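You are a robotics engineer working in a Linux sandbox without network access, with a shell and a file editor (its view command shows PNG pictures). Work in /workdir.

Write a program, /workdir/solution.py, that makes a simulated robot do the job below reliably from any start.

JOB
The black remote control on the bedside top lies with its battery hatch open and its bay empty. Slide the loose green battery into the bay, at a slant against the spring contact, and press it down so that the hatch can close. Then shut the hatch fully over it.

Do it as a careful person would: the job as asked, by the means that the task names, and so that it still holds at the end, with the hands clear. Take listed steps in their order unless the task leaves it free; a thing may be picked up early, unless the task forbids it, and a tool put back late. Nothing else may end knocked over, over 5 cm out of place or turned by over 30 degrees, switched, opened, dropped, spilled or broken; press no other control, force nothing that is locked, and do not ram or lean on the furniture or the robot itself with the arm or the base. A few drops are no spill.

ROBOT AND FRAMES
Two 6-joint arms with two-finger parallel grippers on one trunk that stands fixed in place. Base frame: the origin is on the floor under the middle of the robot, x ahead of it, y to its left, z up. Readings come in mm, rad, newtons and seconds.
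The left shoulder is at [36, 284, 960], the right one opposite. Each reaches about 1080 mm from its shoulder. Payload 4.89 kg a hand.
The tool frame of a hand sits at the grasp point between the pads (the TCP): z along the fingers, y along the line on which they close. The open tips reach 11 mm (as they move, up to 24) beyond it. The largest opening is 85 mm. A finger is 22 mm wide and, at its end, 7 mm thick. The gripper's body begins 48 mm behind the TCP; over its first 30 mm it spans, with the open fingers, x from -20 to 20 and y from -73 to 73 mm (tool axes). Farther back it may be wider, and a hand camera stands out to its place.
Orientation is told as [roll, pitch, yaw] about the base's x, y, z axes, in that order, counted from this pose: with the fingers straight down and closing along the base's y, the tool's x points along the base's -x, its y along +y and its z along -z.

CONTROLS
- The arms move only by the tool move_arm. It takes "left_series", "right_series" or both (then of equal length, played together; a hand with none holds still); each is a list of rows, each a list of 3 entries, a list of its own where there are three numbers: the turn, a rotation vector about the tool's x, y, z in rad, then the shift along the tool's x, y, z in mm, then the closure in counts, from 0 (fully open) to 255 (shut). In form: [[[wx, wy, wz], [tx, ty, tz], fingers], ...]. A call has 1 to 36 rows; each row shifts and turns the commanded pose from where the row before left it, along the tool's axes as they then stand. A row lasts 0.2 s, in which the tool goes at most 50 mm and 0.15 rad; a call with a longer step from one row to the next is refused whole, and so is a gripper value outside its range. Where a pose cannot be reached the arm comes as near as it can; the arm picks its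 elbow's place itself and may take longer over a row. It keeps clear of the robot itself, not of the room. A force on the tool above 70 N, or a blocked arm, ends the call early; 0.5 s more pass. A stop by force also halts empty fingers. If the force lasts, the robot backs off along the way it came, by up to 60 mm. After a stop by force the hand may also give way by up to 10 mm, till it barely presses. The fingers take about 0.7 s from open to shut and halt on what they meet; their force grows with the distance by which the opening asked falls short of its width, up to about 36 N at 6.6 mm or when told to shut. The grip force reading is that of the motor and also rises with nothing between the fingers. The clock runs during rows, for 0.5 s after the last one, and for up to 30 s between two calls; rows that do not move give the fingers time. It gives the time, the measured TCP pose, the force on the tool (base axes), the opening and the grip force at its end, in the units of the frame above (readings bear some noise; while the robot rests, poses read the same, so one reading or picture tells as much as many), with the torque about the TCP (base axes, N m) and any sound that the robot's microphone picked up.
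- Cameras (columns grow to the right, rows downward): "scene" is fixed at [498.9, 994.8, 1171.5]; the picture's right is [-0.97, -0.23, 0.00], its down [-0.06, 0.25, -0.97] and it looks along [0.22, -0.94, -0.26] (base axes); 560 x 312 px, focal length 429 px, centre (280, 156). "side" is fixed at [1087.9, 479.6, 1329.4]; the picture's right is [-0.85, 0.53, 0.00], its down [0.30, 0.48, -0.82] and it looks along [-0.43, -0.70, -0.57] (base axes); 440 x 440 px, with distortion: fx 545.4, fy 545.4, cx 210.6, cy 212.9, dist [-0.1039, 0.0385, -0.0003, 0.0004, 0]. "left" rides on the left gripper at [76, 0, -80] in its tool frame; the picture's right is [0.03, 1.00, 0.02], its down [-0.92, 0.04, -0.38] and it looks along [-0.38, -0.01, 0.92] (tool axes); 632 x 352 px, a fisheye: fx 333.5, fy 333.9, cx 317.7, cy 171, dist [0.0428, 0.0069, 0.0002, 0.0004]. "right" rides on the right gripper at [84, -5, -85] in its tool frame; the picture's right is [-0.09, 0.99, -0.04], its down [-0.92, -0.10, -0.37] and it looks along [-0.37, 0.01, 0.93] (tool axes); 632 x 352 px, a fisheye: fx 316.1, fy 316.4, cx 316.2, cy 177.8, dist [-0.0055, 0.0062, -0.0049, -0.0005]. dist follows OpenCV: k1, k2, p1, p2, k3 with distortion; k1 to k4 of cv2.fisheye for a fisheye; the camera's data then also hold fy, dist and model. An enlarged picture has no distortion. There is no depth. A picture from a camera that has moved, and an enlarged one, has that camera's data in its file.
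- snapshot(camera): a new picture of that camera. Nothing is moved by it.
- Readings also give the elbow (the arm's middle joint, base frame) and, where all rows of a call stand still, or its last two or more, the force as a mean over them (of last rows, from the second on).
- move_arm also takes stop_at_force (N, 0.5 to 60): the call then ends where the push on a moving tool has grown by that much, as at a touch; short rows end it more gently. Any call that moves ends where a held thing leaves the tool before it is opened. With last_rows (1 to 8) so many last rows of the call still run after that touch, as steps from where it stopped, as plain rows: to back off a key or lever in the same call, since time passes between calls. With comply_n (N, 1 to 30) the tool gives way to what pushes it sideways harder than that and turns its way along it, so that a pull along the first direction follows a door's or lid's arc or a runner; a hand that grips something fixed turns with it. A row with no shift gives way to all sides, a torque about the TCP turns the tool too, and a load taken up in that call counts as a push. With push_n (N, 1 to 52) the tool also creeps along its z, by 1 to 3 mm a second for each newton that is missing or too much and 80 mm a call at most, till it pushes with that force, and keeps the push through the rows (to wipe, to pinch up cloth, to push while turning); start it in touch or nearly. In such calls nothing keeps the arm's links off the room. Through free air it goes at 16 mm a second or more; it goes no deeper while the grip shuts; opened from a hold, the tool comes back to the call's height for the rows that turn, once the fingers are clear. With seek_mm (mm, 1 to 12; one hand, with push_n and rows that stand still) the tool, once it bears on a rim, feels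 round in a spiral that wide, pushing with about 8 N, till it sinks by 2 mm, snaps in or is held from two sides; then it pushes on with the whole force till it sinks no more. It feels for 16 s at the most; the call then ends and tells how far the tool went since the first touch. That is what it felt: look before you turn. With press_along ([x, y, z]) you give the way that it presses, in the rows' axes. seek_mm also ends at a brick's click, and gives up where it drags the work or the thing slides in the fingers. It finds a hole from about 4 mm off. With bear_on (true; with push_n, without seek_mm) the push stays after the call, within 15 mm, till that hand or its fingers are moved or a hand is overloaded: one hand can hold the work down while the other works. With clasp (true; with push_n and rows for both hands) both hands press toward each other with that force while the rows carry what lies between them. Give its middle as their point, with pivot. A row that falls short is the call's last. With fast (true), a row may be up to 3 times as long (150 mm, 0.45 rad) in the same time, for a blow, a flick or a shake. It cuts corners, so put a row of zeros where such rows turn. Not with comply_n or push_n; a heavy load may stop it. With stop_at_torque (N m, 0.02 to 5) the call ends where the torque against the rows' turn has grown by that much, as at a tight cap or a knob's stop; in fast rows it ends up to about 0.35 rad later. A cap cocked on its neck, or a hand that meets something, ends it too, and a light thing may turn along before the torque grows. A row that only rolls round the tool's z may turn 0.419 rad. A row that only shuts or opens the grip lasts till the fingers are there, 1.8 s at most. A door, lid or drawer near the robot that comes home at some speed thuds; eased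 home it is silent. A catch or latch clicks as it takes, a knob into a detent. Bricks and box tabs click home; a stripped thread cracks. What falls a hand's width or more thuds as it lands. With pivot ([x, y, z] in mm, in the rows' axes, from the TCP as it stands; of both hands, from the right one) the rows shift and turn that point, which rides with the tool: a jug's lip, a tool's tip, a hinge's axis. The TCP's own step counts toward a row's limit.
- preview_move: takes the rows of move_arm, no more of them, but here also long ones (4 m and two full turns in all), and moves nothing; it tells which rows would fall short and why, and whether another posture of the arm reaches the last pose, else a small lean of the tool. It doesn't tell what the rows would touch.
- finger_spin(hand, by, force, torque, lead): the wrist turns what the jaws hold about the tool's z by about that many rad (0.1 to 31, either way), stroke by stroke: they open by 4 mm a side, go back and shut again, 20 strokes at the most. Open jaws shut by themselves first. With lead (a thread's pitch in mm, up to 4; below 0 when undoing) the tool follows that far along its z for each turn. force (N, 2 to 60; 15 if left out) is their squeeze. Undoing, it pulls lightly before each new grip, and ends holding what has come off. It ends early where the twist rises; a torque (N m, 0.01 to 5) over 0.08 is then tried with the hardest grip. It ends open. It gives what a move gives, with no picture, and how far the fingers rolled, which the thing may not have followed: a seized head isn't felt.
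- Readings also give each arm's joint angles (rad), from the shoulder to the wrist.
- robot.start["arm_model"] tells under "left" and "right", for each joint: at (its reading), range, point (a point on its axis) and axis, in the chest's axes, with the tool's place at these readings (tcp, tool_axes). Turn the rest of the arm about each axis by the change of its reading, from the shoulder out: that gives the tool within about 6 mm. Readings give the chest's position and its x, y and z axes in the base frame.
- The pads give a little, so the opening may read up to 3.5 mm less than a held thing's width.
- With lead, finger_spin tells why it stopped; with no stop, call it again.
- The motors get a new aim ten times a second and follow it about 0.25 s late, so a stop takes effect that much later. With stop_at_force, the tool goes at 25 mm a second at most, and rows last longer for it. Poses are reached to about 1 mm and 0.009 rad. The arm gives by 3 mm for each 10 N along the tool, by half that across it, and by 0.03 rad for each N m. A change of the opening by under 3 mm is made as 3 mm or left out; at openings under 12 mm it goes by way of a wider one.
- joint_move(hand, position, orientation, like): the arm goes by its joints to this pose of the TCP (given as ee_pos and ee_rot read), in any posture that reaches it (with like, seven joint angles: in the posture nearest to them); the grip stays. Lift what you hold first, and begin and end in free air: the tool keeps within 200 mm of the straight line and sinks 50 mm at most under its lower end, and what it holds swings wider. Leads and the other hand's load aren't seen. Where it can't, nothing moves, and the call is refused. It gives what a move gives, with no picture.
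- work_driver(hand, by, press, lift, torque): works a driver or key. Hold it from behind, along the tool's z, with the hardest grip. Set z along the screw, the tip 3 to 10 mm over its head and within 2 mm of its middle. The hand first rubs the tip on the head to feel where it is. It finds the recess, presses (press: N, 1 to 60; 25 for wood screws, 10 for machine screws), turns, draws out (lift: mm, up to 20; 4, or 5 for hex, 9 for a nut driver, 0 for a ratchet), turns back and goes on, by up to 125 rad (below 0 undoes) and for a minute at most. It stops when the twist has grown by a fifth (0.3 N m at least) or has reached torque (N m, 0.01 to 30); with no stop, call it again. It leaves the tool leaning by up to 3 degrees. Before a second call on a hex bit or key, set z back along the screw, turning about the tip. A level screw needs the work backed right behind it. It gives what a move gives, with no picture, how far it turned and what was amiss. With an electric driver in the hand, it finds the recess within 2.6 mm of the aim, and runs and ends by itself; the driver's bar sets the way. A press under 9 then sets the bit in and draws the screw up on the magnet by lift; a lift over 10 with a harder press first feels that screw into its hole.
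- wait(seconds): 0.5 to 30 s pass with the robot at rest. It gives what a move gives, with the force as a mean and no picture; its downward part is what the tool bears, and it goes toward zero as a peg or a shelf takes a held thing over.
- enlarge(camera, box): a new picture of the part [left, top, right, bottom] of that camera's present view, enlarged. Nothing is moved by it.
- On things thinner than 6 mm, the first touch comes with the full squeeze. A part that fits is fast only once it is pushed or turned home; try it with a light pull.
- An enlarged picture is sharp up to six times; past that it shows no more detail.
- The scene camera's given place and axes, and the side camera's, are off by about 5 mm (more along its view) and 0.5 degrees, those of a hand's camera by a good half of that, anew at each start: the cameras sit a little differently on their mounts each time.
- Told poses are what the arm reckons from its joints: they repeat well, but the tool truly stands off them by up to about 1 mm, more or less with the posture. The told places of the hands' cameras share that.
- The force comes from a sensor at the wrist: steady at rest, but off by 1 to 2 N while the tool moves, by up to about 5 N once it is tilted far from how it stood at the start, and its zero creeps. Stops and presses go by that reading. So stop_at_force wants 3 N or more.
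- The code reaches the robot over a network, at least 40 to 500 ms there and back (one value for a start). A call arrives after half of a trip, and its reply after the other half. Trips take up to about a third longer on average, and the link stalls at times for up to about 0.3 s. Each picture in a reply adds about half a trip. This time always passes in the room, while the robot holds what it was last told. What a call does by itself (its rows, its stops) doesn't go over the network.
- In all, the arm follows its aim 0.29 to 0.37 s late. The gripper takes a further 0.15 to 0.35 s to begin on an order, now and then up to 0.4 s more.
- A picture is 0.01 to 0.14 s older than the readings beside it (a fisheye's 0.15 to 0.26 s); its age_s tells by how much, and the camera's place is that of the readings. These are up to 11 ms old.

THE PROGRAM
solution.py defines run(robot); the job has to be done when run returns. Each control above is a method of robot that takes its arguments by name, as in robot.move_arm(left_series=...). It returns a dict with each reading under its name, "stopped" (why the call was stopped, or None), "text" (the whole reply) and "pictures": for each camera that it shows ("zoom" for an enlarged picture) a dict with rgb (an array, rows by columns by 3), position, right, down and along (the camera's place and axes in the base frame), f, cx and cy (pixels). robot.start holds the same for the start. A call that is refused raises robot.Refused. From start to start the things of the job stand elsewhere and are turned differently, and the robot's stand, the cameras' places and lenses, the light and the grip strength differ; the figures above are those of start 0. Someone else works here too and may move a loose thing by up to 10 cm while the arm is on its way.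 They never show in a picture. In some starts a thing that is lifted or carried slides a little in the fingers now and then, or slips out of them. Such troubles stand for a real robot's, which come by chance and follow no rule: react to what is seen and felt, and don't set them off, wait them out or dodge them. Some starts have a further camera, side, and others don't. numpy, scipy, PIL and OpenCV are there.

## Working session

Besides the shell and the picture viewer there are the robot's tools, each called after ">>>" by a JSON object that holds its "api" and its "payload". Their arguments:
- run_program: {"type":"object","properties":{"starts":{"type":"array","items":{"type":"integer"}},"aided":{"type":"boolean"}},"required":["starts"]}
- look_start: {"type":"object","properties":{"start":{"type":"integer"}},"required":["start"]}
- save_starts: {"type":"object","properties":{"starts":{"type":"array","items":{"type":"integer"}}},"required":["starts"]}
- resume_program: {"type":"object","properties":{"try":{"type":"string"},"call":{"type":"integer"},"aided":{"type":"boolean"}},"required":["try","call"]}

Start 0 reads:
time_s: 0.0
left_ee_pos: [687.1, 174.0, 974.1]
left_ee_rot: [0.0, 0.002, 0.0]
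left_ft_force: [0.0, 0.0, 0.0]
left_ft_torque: [0.0, 0.0, 0.0]
left_grip_width: 85.0
left_gripper_force: 0.0
left_joint angles: [0.173, 0.461, 0.0, 1.435, 1.894, 1.571, 0.173]
left_elbow: [245.0, 380.8, 1341.2]
right_ee_pos: [513.5, -309.0, 1012.6]
right_ee_rot: [0.0, 0.0, -0.002]
right_ft_force: [0.0, 0.0, 0.0]
right_ft_torque: [0.0, 0.0, 0.0]
right_grip_width: 85.0
right_gripper_force: 0.0
right_joint angles: [-0.051, -0.054, 0.0, 1.962, 1.908, 1.571, -0.051]
right_elbow: [37.9, -412.0, 1384.0]
chest position: [0.1, 0.1, 960.1]
chest axes: [[1.0, 0.0001, 0.0], [-0.0001, 1.0, 0.0], [0.0, 0.0, 1.0]]
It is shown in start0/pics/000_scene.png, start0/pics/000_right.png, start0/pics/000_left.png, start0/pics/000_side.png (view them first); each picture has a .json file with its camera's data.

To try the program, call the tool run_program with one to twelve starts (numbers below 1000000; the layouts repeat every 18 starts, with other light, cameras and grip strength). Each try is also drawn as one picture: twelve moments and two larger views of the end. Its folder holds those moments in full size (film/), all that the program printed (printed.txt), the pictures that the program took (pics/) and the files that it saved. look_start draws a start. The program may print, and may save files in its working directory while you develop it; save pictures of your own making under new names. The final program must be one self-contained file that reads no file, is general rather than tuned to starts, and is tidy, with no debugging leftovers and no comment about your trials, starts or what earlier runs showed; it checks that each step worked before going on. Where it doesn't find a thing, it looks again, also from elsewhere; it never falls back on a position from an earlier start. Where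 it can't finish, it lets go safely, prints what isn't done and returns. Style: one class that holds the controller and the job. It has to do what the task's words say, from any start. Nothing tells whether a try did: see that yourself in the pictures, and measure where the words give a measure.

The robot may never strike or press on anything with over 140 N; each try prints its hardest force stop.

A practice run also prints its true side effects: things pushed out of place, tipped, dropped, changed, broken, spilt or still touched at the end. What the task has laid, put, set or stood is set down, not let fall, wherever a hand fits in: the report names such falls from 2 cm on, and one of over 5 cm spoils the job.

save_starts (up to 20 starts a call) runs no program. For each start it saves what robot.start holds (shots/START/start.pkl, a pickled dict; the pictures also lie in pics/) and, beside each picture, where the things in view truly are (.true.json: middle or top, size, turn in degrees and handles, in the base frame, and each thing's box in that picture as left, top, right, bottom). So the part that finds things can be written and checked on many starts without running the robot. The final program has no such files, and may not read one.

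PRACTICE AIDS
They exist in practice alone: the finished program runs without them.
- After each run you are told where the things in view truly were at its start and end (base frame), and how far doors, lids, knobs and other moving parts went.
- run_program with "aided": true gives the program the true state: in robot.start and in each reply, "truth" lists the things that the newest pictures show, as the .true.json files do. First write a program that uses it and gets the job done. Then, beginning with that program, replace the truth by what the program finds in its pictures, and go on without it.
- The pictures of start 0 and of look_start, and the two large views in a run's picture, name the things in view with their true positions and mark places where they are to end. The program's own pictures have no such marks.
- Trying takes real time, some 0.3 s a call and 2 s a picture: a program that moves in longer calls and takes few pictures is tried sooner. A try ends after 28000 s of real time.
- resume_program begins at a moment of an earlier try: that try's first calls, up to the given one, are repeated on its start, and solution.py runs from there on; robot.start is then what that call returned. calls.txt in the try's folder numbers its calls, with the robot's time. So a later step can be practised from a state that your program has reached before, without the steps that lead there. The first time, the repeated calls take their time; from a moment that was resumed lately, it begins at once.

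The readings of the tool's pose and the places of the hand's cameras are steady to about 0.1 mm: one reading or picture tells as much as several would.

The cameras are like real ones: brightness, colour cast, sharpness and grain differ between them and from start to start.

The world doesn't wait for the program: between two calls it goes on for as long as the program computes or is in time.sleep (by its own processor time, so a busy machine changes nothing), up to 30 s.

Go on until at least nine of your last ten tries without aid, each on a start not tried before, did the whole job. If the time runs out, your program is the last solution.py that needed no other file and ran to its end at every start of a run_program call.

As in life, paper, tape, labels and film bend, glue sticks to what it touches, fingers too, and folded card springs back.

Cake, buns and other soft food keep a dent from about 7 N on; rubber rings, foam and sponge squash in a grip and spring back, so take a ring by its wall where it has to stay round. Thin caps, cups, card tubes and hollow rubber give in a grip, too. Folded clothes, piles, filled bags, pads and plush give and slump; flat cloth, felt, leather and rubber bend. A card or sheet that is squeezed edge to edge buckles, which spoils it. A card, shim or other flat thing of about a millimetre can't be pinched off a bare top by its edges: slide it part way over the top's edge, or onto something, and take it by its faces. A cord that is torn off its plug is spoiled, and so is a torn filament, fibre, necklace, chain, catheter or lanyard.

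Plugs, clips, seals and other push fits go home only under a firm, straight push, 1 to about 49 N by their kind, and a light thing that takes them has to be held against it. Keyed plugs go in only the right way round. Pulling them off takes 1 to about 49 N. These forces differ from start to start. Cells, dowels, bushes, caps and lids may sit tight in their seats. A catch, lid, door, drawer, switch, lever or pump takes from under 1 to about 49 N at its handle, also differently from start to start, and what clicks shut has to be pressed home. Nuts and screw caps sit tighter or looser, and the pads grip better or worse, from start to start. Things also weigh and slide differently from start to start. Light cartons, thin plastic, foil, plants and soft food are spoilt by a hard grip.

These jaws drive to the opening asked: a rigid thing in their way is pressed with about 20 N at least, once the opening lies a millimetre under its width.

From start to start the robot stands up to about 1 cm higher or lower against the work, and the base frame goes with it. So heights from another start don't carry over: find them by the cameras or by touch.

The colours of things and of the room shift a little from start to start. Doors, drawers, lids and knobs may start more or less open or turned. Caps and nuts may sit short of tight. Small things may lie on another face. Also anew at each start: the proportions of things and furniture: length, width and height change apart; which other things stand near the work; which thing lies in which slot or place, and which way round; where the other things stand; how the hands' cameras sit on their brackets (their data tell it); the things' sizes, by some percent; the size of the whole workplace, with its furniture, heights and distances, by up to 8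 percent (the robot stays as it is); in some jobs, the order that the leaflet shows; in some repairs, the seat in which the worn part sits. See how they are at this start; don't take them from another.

```bash
cd /workdir; ls -laR . | head -60; for f in start0/pics/*.json; do echo $f; cat $f; echo; done; nproc; python3 -c "import cv2, scipy, numpy; print(cv2.__version__, scipy.__version__, numpy.__version__)"
```

```text
.:
total 16
drwxr-xr-x  4 agent agent 4096 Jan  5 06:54 .
drwxr-xr-x 22 root  root  4096 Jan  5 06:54 ..
drwxr-xr-x  2 agent agent 4096 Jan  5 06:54 pics
drwxr-xr-x  3 agent agent 4096 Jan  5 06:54 start0

./pics:
total 8
drwxr-xr-x 2 agent agent 4096 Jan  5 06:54 .
drwxr-xr-x 4 agent agent 4096 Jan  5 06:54 ..

./start0:
total 12
drwxr-xr-x 3 agent agent 4096 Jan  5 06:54 .
drwxr-xr-x 4 agent agent 4096 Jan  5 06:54 ..
drwxr-xr-x 2 agent agent 4096 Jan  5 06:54 pics

./start0/pics:
total 1196
drwxr-xr-x 2 agent agent   4096 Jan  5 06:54 .
drwxr-xr-x 3 agent agent   4096 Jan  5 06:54 ..
-rw-r--r-- 1 agent agent    272 Jan  1  1970 000_left.json
-rw-r--r-- 1 agent agent 324533 Jan  1  1970 000_left.png
-rw-r--r-- 1 agent agent    275 Jan  1  1970 000_right.json
-rw-r--r-- 1 agent agent 310297 Jan  1  1970 000_right.png
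-rw-r--r-- 1 agent agent    197 Jan  1  1970 000_scene.json
-rw-r--r-- 1 agent agent 296735 Jan  1  1970 000_scene.png
-rw-r--r-- 1 agent agent    276 Jan  1  1970 000_side.json
-rw-r--r-- 1 agent agent 259788 Jan  1  1970 000_side.png
start0/pics/000_left.json
{"position": [611.4, 172.9, 1053.4], "right": [-0.0308, 0.9993, -0.0201], "down": [0.9248, 0.0361, 0.3788], "along": [0.3793, -0.007, -0.9252], "f": 333.5, "cx": 317.7, "cy": 171.0, "fy": 333.9, "dist": [0.0428, 0.0069, 0.0002, 0.0004], "model": "fisheye", "age_s": 0.192}
start0/pics/000_right.json
{"position": [430.1, -313.4, 1096.8], "right": [0.0929, 0.9947, 0.0426], "down": [0.9241, -0.1022, 0.3681], "along": [0.3705, 0.0052, -0.9289], "f": 316.1, "cx": 316.2, "cy": 177.8, "fy": 316.4, "dist": [-0.0055, 0.0062, -0.0049, -0.0005], "model": "fisheye", "age_s": 0.254}
start0/pics/000_scene.json
{"position": [498.9, 994.8, 1171.5], "right": [-0.9742, -0.2259, 0.0], "down": [-0.0586, 0.2528, -0.9657], "along": [0.2181, -0.9408, -0.2595], "f": 428.6, "cx": 280.0, "cy": 156.0, "age_s": 0.113}
start0/pics/000_side.json
{"position": [1087.9, 479.6, 1329.4], "right": [-0.8496, 0.5275, 0.0], "down": [0.2986, 0.4809, -0.8244], "along": [-0.4349, -0.7003, -0.5661], "f": 545.4, "cx": 210.6, "cy": 212.9, "fy": 545.4, "dist": [-0.1039, 0.0385, -0.0003, 0.0004, 0], "model": "radial", "age_s": 0.102}
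2
4.12.0 1.16.1 2.3.5
```

View /workdir/start0/pics/000_scene.png

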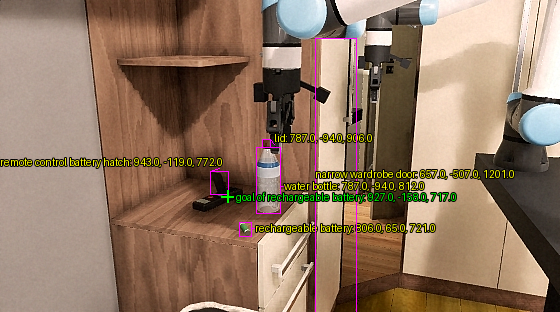

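View /workdir/start0/pics/000_right.png

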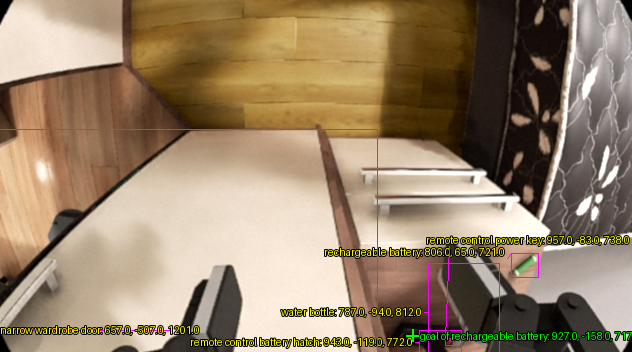

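View /workdir/start0/pics/000_left.png

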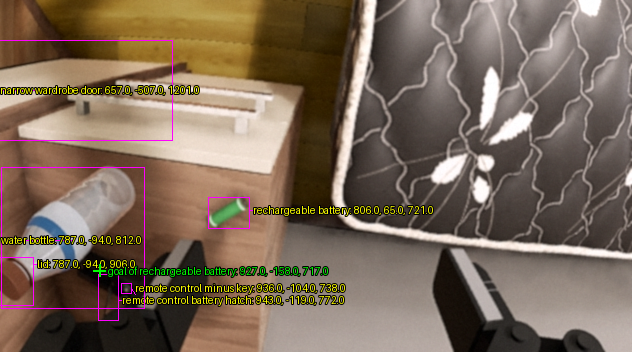

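View /workdir/start0/pics/000_side.png

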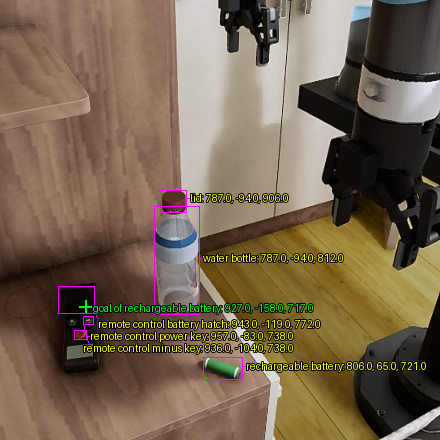

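>>> {"api": "save_starts", "payload": {"starts": [0,1,2,3,4,5,6,7,8,9,10,11,12,13,14,15,16,17,18,19]}}

```text
shots/0: start.pkl, pics/000_scene.true.json, pics/000_right.true.json, pics/000_left.true.json, pics/000_side.true.json
shots/1: start.pkl, pics/000_scene.true.json, pics/000_right.true.json, pics/000_left.true.json, pics/000_side.true.json
shots/2: start.pkl, pics/000_scene.true.json, pics/000_right.true.json, pics/000_left.true.json, pics/000_side.true.json
shots/3: start.pkl, pics/000_scene.true.json, pics/000_right.true.json, pics/000_left.true.json, pics/000_side.true.json
shots/4: start.pkl, pics/000_scene.true.json, pics/000_right.true.json, pics/000_left.true.json, pics/000_side.true.json
shots/5: start.pkl, pics/000_scene.true.json, pics/000_right.true.json, pics/000_left.true.json, pics/000_side.true.json
shots/6: start.pkl, pics/000_scene.true.json, pics/000_right.true.json, pics/000_left.true.json, pics/000_side.true.json
shots/7: start.pkl, pics/000_scene.true.json, pics/000_right.true.json, pics/000_left.true.json, pics/000_side.true.json
shots/8: start.pkl, pics/000_scene.true.json, pics/000_right.true.json, pics/000_left.true.json, pics/000_side.true.json
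shots/9: start.pkl, pics/000_scene.true.json, pics/000_right.true.json, pics/000_left.true.json, pics/000_side.true.json
shots/10: start.pkl, pics/000_scene.true.json, pics/000_right.true.json, pics/000_left.true.json, pics/000_side.true.json
shots/11: start.pkl, pics/000_scene.true.json, pics/000_right.true.json, pics/000_left.true.json, pics/000_side.true.json
shots/12: start.pkl, pics/000_scene.true.json, pics/000_right.true.json, pics/000_left.true.json, pics/000_side.true.json
shots/13: start.pkl, pics/000_scene.true.json, pics/000_right.true.json, pics/000_left.true.json, pics/000_side.true.json
shots/14: start.pkl, pics/000_scene.true.json, pics/000_right.true.json, pics/000_left.true.json, pics/000_side.true.json
shots/15: start.pkl, pics/000_scene.true.json, pics/000_right.true.json, pics/000_left.true.json, pics/000_side.true.json
shots/16: start.pkl, pics/000_scene.true.json, pics/000_right.true.json, pics/000_left.true.json, pics/000_side.true.json
shots/17: start.pkl, pics/000_scene.true.json, pics/000_right.true.json, pics/000_left.true.json, pics/000_side.true.json
shots/18: start.pkl, pics/000_scene.true.json, pics/000_right.true.json, pics/000_left.true.json, pics/000_side.true.json
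shots/19: start.pkl, pics/000_scene.true.json, pics/000_right.true.json, pics/000_left.true.json, pics/000_side.true.json
```

```bash
cd /workdir; ls shots/0 shots/0/pics; for f in shots/0/pics/*.true.json; do echo $f; cat $f; echo; done; python3 -c "
import pickle
d=pickle.load(open('shots/0/start.pkl','rb'))
for k,v in d.items():
    if k!='pictures': print(k,':',v)
    else:
        for c,p in v.items(): print(c,{a:(b if a!='rgb' else b.shape) for a,b in p.items()})
"
```

```text
shots/0:
pics
start.pkl

shots/0/pics:
000_left.json
000_left.png
000_left.true.json
000_right.json
000_right.png
000_right.true.json
000_scene.json
000_scene.png
000_scene.true.json
000_side.json
000_side.png
000_side.true.json
shots/0/pics/000_left.true.json
{"time_s": 0.0, "things": [{"name": "rechargeable battery", "centre": [806.0, 65.0, 721.0], "size": [15.0, 54.0, 14.0], "yaw": -146.0, "tilt": 0, "foot_top_z": [713.0, 728.0], "box": [208, 197, 249, 228]}, {"name": "remote control battery bay", "top": [927.0, -158.0, 717.0], "size": [20.0, 62.0], "yaw": -22.0}, {"name": "remote control battery hatch", "centre": [943.0, -119.0, 772.0], "handles": [[947.0, -108.0, 805.0]], "moves": "turns", "axis": [-0.93, 0.37, 0.0], "pivot": [938.0, -130.0, 737.0], "now": 110.0, "shut_open": [0.0, 110.0], "box": [98, 274, 118, 320]}, {"name": "lid", "centre": [787.0, -94.0, 906.0], "size": [33.0, 33.0, 16.0], "yaw": -26.0, "tilt": 0, "foot_top_z": [898.0, 914.0], "box": [-11, 257, 33, 305]}, {"name": "narrow wardrobe door", "centre": [657.0, -507.0, 1201.0], "handles": [[606.0, -652.0, 1186.0]], "moves": "turns", "axis": [0.0, 0.0, -1.0], "pivot": [676.0, -295.0, 0.0], "now": 0.0, "shut_open": [0.0, 88.0], "box": [-86, 40, 172, 140]}, {"name": "water bottle", "centre": [787.0, -94.0, 812.0], "size": [65.0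, 65.0, 197.0], "yaw": -26.0, "tilt": 0, "foot_top_z": [713.0, 911.0], "box": [1, 167, 144, 308]}, {"name": "remote control power key", "centre": [957.0, -83.0, 738.0], "moves": "slides", "axis": [0.0, 0.0, -1.0], "now": -0.0, "shut_open": [0.0, 2.0]}, {"name": "remote control minus key", "centre": [936.0, -104.0, 738.0], "moves": "slides", "axis": [0.0, 0.0, -1.0], "now": -0.0, "shut_open": [0.0, 2.0], "box": [121, 283, 131, 293]}]}
shots/0/pics/000_right.true.json
{"time_s": 0.0, "things": [{"name": "rechargeable battery", "centre": [806.0, 65.0, 721.0], "size": [15.0, 54.0, 14.0], "yaw": -146.0, "tilt": 0, "foot_top_z": [713.0, 728.0], "box": [511, 253, 538, 277]}, {"name": "remote control battery bay", "top": [927.0, -158.0, 717.0], "size": [20.0, 62.0], "yaw": -22.0}, {"name": "remote control battery hatch", "centre": [943.0, -119.0, 772.0], "handles": [[947.0, -108.0, 805.0]], "moves": "turns", "axis": [-0.93, 0.37, 0.0], "pivot": [938.0, -130.0, 737.0], "now": 110.0, "shut_open": [0.0, 110.0], "box": [419, 330, 461, 378]}, {"name": "lid", "centre": [787.0, -94.0, 906.0], "size": [33.0, 33.0, 16.0], "yaw": -26.0, "tilt": 0, "foot_top_z": [898.0, 914.0]}, {"name": "narrow wardrobe door", "centre": [657.0, -507.0, 1201.0], "handles": [[606.0, -652.0, 1186.0]], "moves": "turns", "axis": [0.0, 0.0, -1.0], "pivot": [676.0, -295.0, 0.0], "now": 0.0, "shut_open": [0.0, 88.0], "box": [-39, 129, 377, 533]}, {"name": "water bottle", "centre": [787.0, -94.0, 812.0], "size": [65.0, 65.0, 197.0], "yaw": -26.0, "tilt": 0, "foot_top_z": [713.0, 911.0], "box": [428, 263, 499, 359]}, {"name": "remote control power key", "centre": [957.0, -83.0, 738.0], "moves": "slides", "axis": [0.0, 0.0, -1.0], "now": -0.0, "shut_open": [0.0, 2.0], "box": [445, 338, 453, 345]}, {"name": "remote control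 minus key", "centre": [936.0, -104.0, 738.0], "moves": "slides", "axis": [0.0, 0.0, -1.0], "now": -0.0, "shut_open": [0.0, 2.0]}]}
shots/0/pics/000_scene.true.json
{"time_s": 0.0, "things": [{"name": "rechargeable battery", "centre": [806.0, 65.0, 721.0], "size": [15.0, 54.0, 14.0], "yaw": -146.0, "tilt": 0, "foot_top_z": [713.0, 728.0], "box": [239, 222, 251, 236]}, {"name": "remote control battery bay", "top": [927.0, -158.0, 717.0], "size": [20.0, 62.0], "yaw": -22.0}, {"name": "remote control battery hatch", "centre": [943.0, -119.0, 772.0], "handles": [[947.0, -108.0, 805.0]], "moves": "turns", "axis": [-0.93, 0.37, 0.0], "pivot": [938.0, -130.0, 737.0], "now": 110.0, "shut_open": [0.0, 110.0], "box": [210, 171, 228, 194]}, {"name": "lid", "centre": [787.0, -94.0, 906.0], "size": [33.0, 33.0, 16.0], "yaw": -26.0, "tilt": 0, "foot_top_z": [898.0, 914.0], "box": [262, 139, 270, 147]}, {"name": "narrow wardrobe door", "centre": [657.0, -507.0, 1201.0], "handles": [[606.0, -652.0, 1186.0]], "moves": "turns", "axis": [0.0, 0.0, -1.0], "pivot": [676.0, -295.0, 0.0], "now": 0.0, "shut_open": [0.0, 88.0], "box": [315, 38, 356, 312]}, {"name": "water bottle", "centre": [787.0, -94.0, 812.0], "size": [65.0, 65.0, 197.0], "yaw": -26.0, "tilt": 0, "foot_top_z": [713.0, 911.0], "box": [256, 147, 280, 213]}, {"name": "remote control power key", "centre": [957.0, -83.0, 738.0], "moves": "slides", "axis": [0.0, 0.0, -1.0], "now": -0.0, "shut_open": [0.0, 2.0]}, {"name": "remote control minus key", "centre": [936.0, -104.0, 738.0], "moves": "slides", "axis": [0.0, 0.0, -1.0], "now": -0.0, "shut_open": [0.0, 2.0]}]}
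shots/0/pics/000_side.true.json
{"time_s": 0.0, "things": [{"name": "rechargeable battery", "centre": [806.0, 65.0, 721.0], "size": [15.0, 54.0, 14.0], "yaw": -146.0, "tilt": 0, "foot_top_z": [713.0, 728.0], "box": [203, 357, 242, 379]}, {"name": "remote control battery bay", "top": [927.0, -158.0, 717.0], "size": [20.0, 62.0], "yaw": -22.0}, {"name": "remote control battery hatch", "centre": [943.0, -119.0, 772.0], "handles": [[947.0, -108.0, 805.0]], "moves": "turns", "axis": [-0.93, 0.37, 0.0], "pivot": [938.0, -130.0, 737.0], "now": 110.0, "shut_open": [0.0, 110.0], "box": [58, 286, 94, 313]}, {"name": "lid", "centre": [787.0, -94.0, 906.0], "size": [33.0, 33.0, 16.0], "yaw": -26.0, "tilt": 0, "foot_top_z": [898.0, 914.0], "box": [161, 190, 186, 212]}, {"name": "narrow wardrobe door", "centre": [657.0, -507.0, 1201.0], "handles": [[606.0, -652.0, 1186.0]], "moves": "turns", "axis": [0.0, 0.0, -1.0], "pivot": [676.0, -295.0, 0.0], "now": 0.0, "shut_open": [0.0, 88.0]}, {"name": "water bottle", "centre": [787.0, -94.0, 812.0], "size": [65.0, 65.0, 197.0], "yaw": -26.0, "tilt": 0, "foot_top_z": [713.0, 911.0], "box": [154, 206, 199, 314]}, {"name": "remote control power key", "centre": [957.0, -83.0, 738.0], "moves": "slides", "axis": [0.0, 0.0, -1.0], "now": -0.0, "shut_open": [0.0, 2.0], "box": [74, 330, 86, 339]}, {"name": "remote control minus key", "centre": [936.0, -104.0, 738.0], "moves": "slides", "axis": [0.0, 0.0, -1.0], "now": -0.0, "shut_open": [0.0, 2.0], "box": [83, 316, 93, 324]}]}
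stopped : None
text : time_s: 0.0
left_ee_pos: [687.1, 174.0, 974.1]
left_ee_rot: [0.0, 0.002, 0.0]
left_ft_force: [0.0, 0.0, 0.0]
left_ft_torque: [0.0, 0.0, 0.0]
left_grip_width: 85.0
left_gripper_force: 0.0
left_joint angles: [0.173, 0.461, 0.0, 1.435, 1.894, 1.571, 0.173]
left_elbow: [245.0, 380.8, 1341.2]
right_ee_pos: [513.5, -309.0, 1012.6]
right_ee_rot: [0.0, 0.0, -0.002]
right_ft_force: [0.0, 0.0, 0.0]
right_ft_torque: [0.0, 0.0, 0.0]
right_grip_width: 85.0
right_gripper_force: 0.0
right_joint angles: [-0.051, -0.054, 0.0, 1.962, 1.908, 1.571, -0.051]
right_elbow: [37.9, -412.0, 1384.0]
chest position: [0.1, 0.1, 960.1]
chest axes: [[1.0, 0.0001, 0.0], [-0.0001, 1.0, 0.0], [0.0, 0.0, 1.0]]
time_s : 0.0
left_ee_pos : [687.1, 174.0, 974.1]
left_ee_rot : [0.0, 0.002, 0.0]
left_ft_force : [0.0, 0.0, 0.0]
left_ft_torque : [0.0, 0.0, 0.0]
left_grip_width : 85.0
left_gripper_force : 0.0
left_joint angles : [0.173, 0.461, 0.0, 1.435, 1.894, 1.571, 0.173]
left_elbow : [245.0, 380.8, 1341.2]
right_ee_pos : [513.5, -309.0, 1012.6]
right_ee_rot : [0.0, 0.0, -0.002]
right_ft_force : [0.0, 0.0, 0.0]
right_ft_torque : [0.0, 0.0, 0.0]
right_grip_width : 85.0
right_gripper_force : 0.0
right_joint angles : [-0.051, -0.054, 0.0, 1.962, 1.908, 1.571, -0.051]
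right_elbow : [37.9, -412.0, 1384.0]
chest position : [0.1, 0.1, 960.1]
chest axes : [[1.0, 0.0001, 0.0], [-0.0001, 1.0, 0.0], [0.0, 0.0, 1.0]]
scene {'position': array([ 498.9,  994.8, 1171.5]), 'right': array([-0.9742, -0.2259,  0.    ]), 'down': array([-0.0586,  0.2528, -0.9657]), 'along': array([ 0.2181, -0.9408, -0.2595]), 'f': 428.6, 'cx': 280.0, 'cy': 156.0, 'age_s': 0.113, 'rgb': (312, 560, 3)}
right {'position': array([ 430.1, -313.4, 1096.8]), 'right': array([0.0929, 0.9947, 0.0426]), 'down': array([ 0.9241, -0.1022,  0.3681]), 'along': array([ 0.3705,  0.0052, -0.9289]), 'f': 316.1, 'cx': 316.2, 'cy': 177.8, 'fy': 316.4, 'dist': array([-0.0055,  0.0062, -0.0049, -0.0005]), 'model': 'fisheye', 'age_s': 0.254, 'rgb': (352, 632, 3)}
left {'position': array([ 611.4,  172.9, 1053.4]), 'right': array([-0.0308,  0.9993, -0.0201]), 'down': array([0.9248, 0.0361, 0.3788]), 'along': array([ 0.3793, -0.007 , -0.9252]), 'f': 333.5, 'cx': 317.7, 'cy': 171.0, 'fy': 333.9, 'dist': array([0.0428, 0.0069, 0.0002, 0.0004]), 'model': 'fisheye', 'age_s': 0.192, 'rgb': (352, 632, 3)}
side {'position': array([1087.9,  479.6, 1329.4]), 'right': array([-0.8496,  0.5275,  0.    ]), 'down': array([ 0.2986,  0.4809, -0.8244]), 'along': array([-0.4349, -0.7003, -0.5661]), 'f': 545.4, 'cx': 210.6, 'cy': 212.9, 'fy': 545.4, 'dist': array([-0.1039,  0.0385, -0.0003,  0.0004,  0.    ]), 'model': 'radial', 'age_s': 0.102, 'rgb': (440, 440, 3)}
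arm_model : {'left': {'at': [0.17349, 0.46024, 0.0, 1.43379, 1.89298, 1.57115, 0.17314], 'range': [[-2.96706, 2.96706], [-1.65806, 1.95477], [0.0, 0.0], [0.03491, 2.86234], [-1.15192, 4.76475], [-2.96706, 2.96706], [-3.05433, 3.05433]], 'point': [[60.0, 420.0, 0.0], [36.2, 284.1, 0.0], [36.2, 284.1, 0.0], [244.7, 380.5, 380.8], [610.8, 316.3, 256.2], [588.9, 191.2, 256.2], [687.3, 174.0, 156.1]], 'axis': [[0.0, 0.0, -1.0], [0.1727, 0.985, 0.0], [0.0, 0.0, 0.0], [0.1727, 0.985, 0.0], [-0.1727, -0.985, 0.0], [0.985, -0.1727, -0.0011], [0.0011, -0.0005, 1.0]], 'slides': [False, False, False, False, False, False, False], 'tcp': [687.1, 174.1, 14.1], 'tool_axes': [[-1.0, 0.0003, 0.0011], [0.0003, 1.0, 0.0005], [-0.0011, 0.0005, -1.0]]}, 'right': {'at': [-0.05131, -0.05341, 0.0, 1.96105, 1.9073, 1.57115, -0.05009], 'range': [[-2.96706, 2.96706], [-1.65806, 1.95477], [0.0, 0.0], [0.03491, 2.86234], [-1.15192, 4.76475], [-2.96706, 2.96706], [-3.05433, 3.05433]], 'point': [[60.0, -420.0, 0.0], [67.1, -282.2, 0.0], [67.1, -282.2, 0.0], [37.7, -411.9, 424.4], [407.2, -430.8, 294.8], [413.7, -304.0, 294.8], [513.5, -309.2, 194.7]], 'axis': [[0.0, 0.0, 1.0], [0.0513, 0.9987, 0.0], [0.0, 0.0, 0.0], [0.0513, 0.9987, 0.0], [-0.0513, -0.9987, 0.0], [-0.9987, 0.0513, 0.0005], [-0.0006, -0.0003, -1.0]], 'slides': [False, False, False, False, False, False, False], 'tcp': [513.5, -309.2, 52.7], 'tool_axes': [[-1.0, 0.0013, 0.0006], [0.0013, 1.0, -0.0003], [-0.0006, -0.0003, -1.0]]}}
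```

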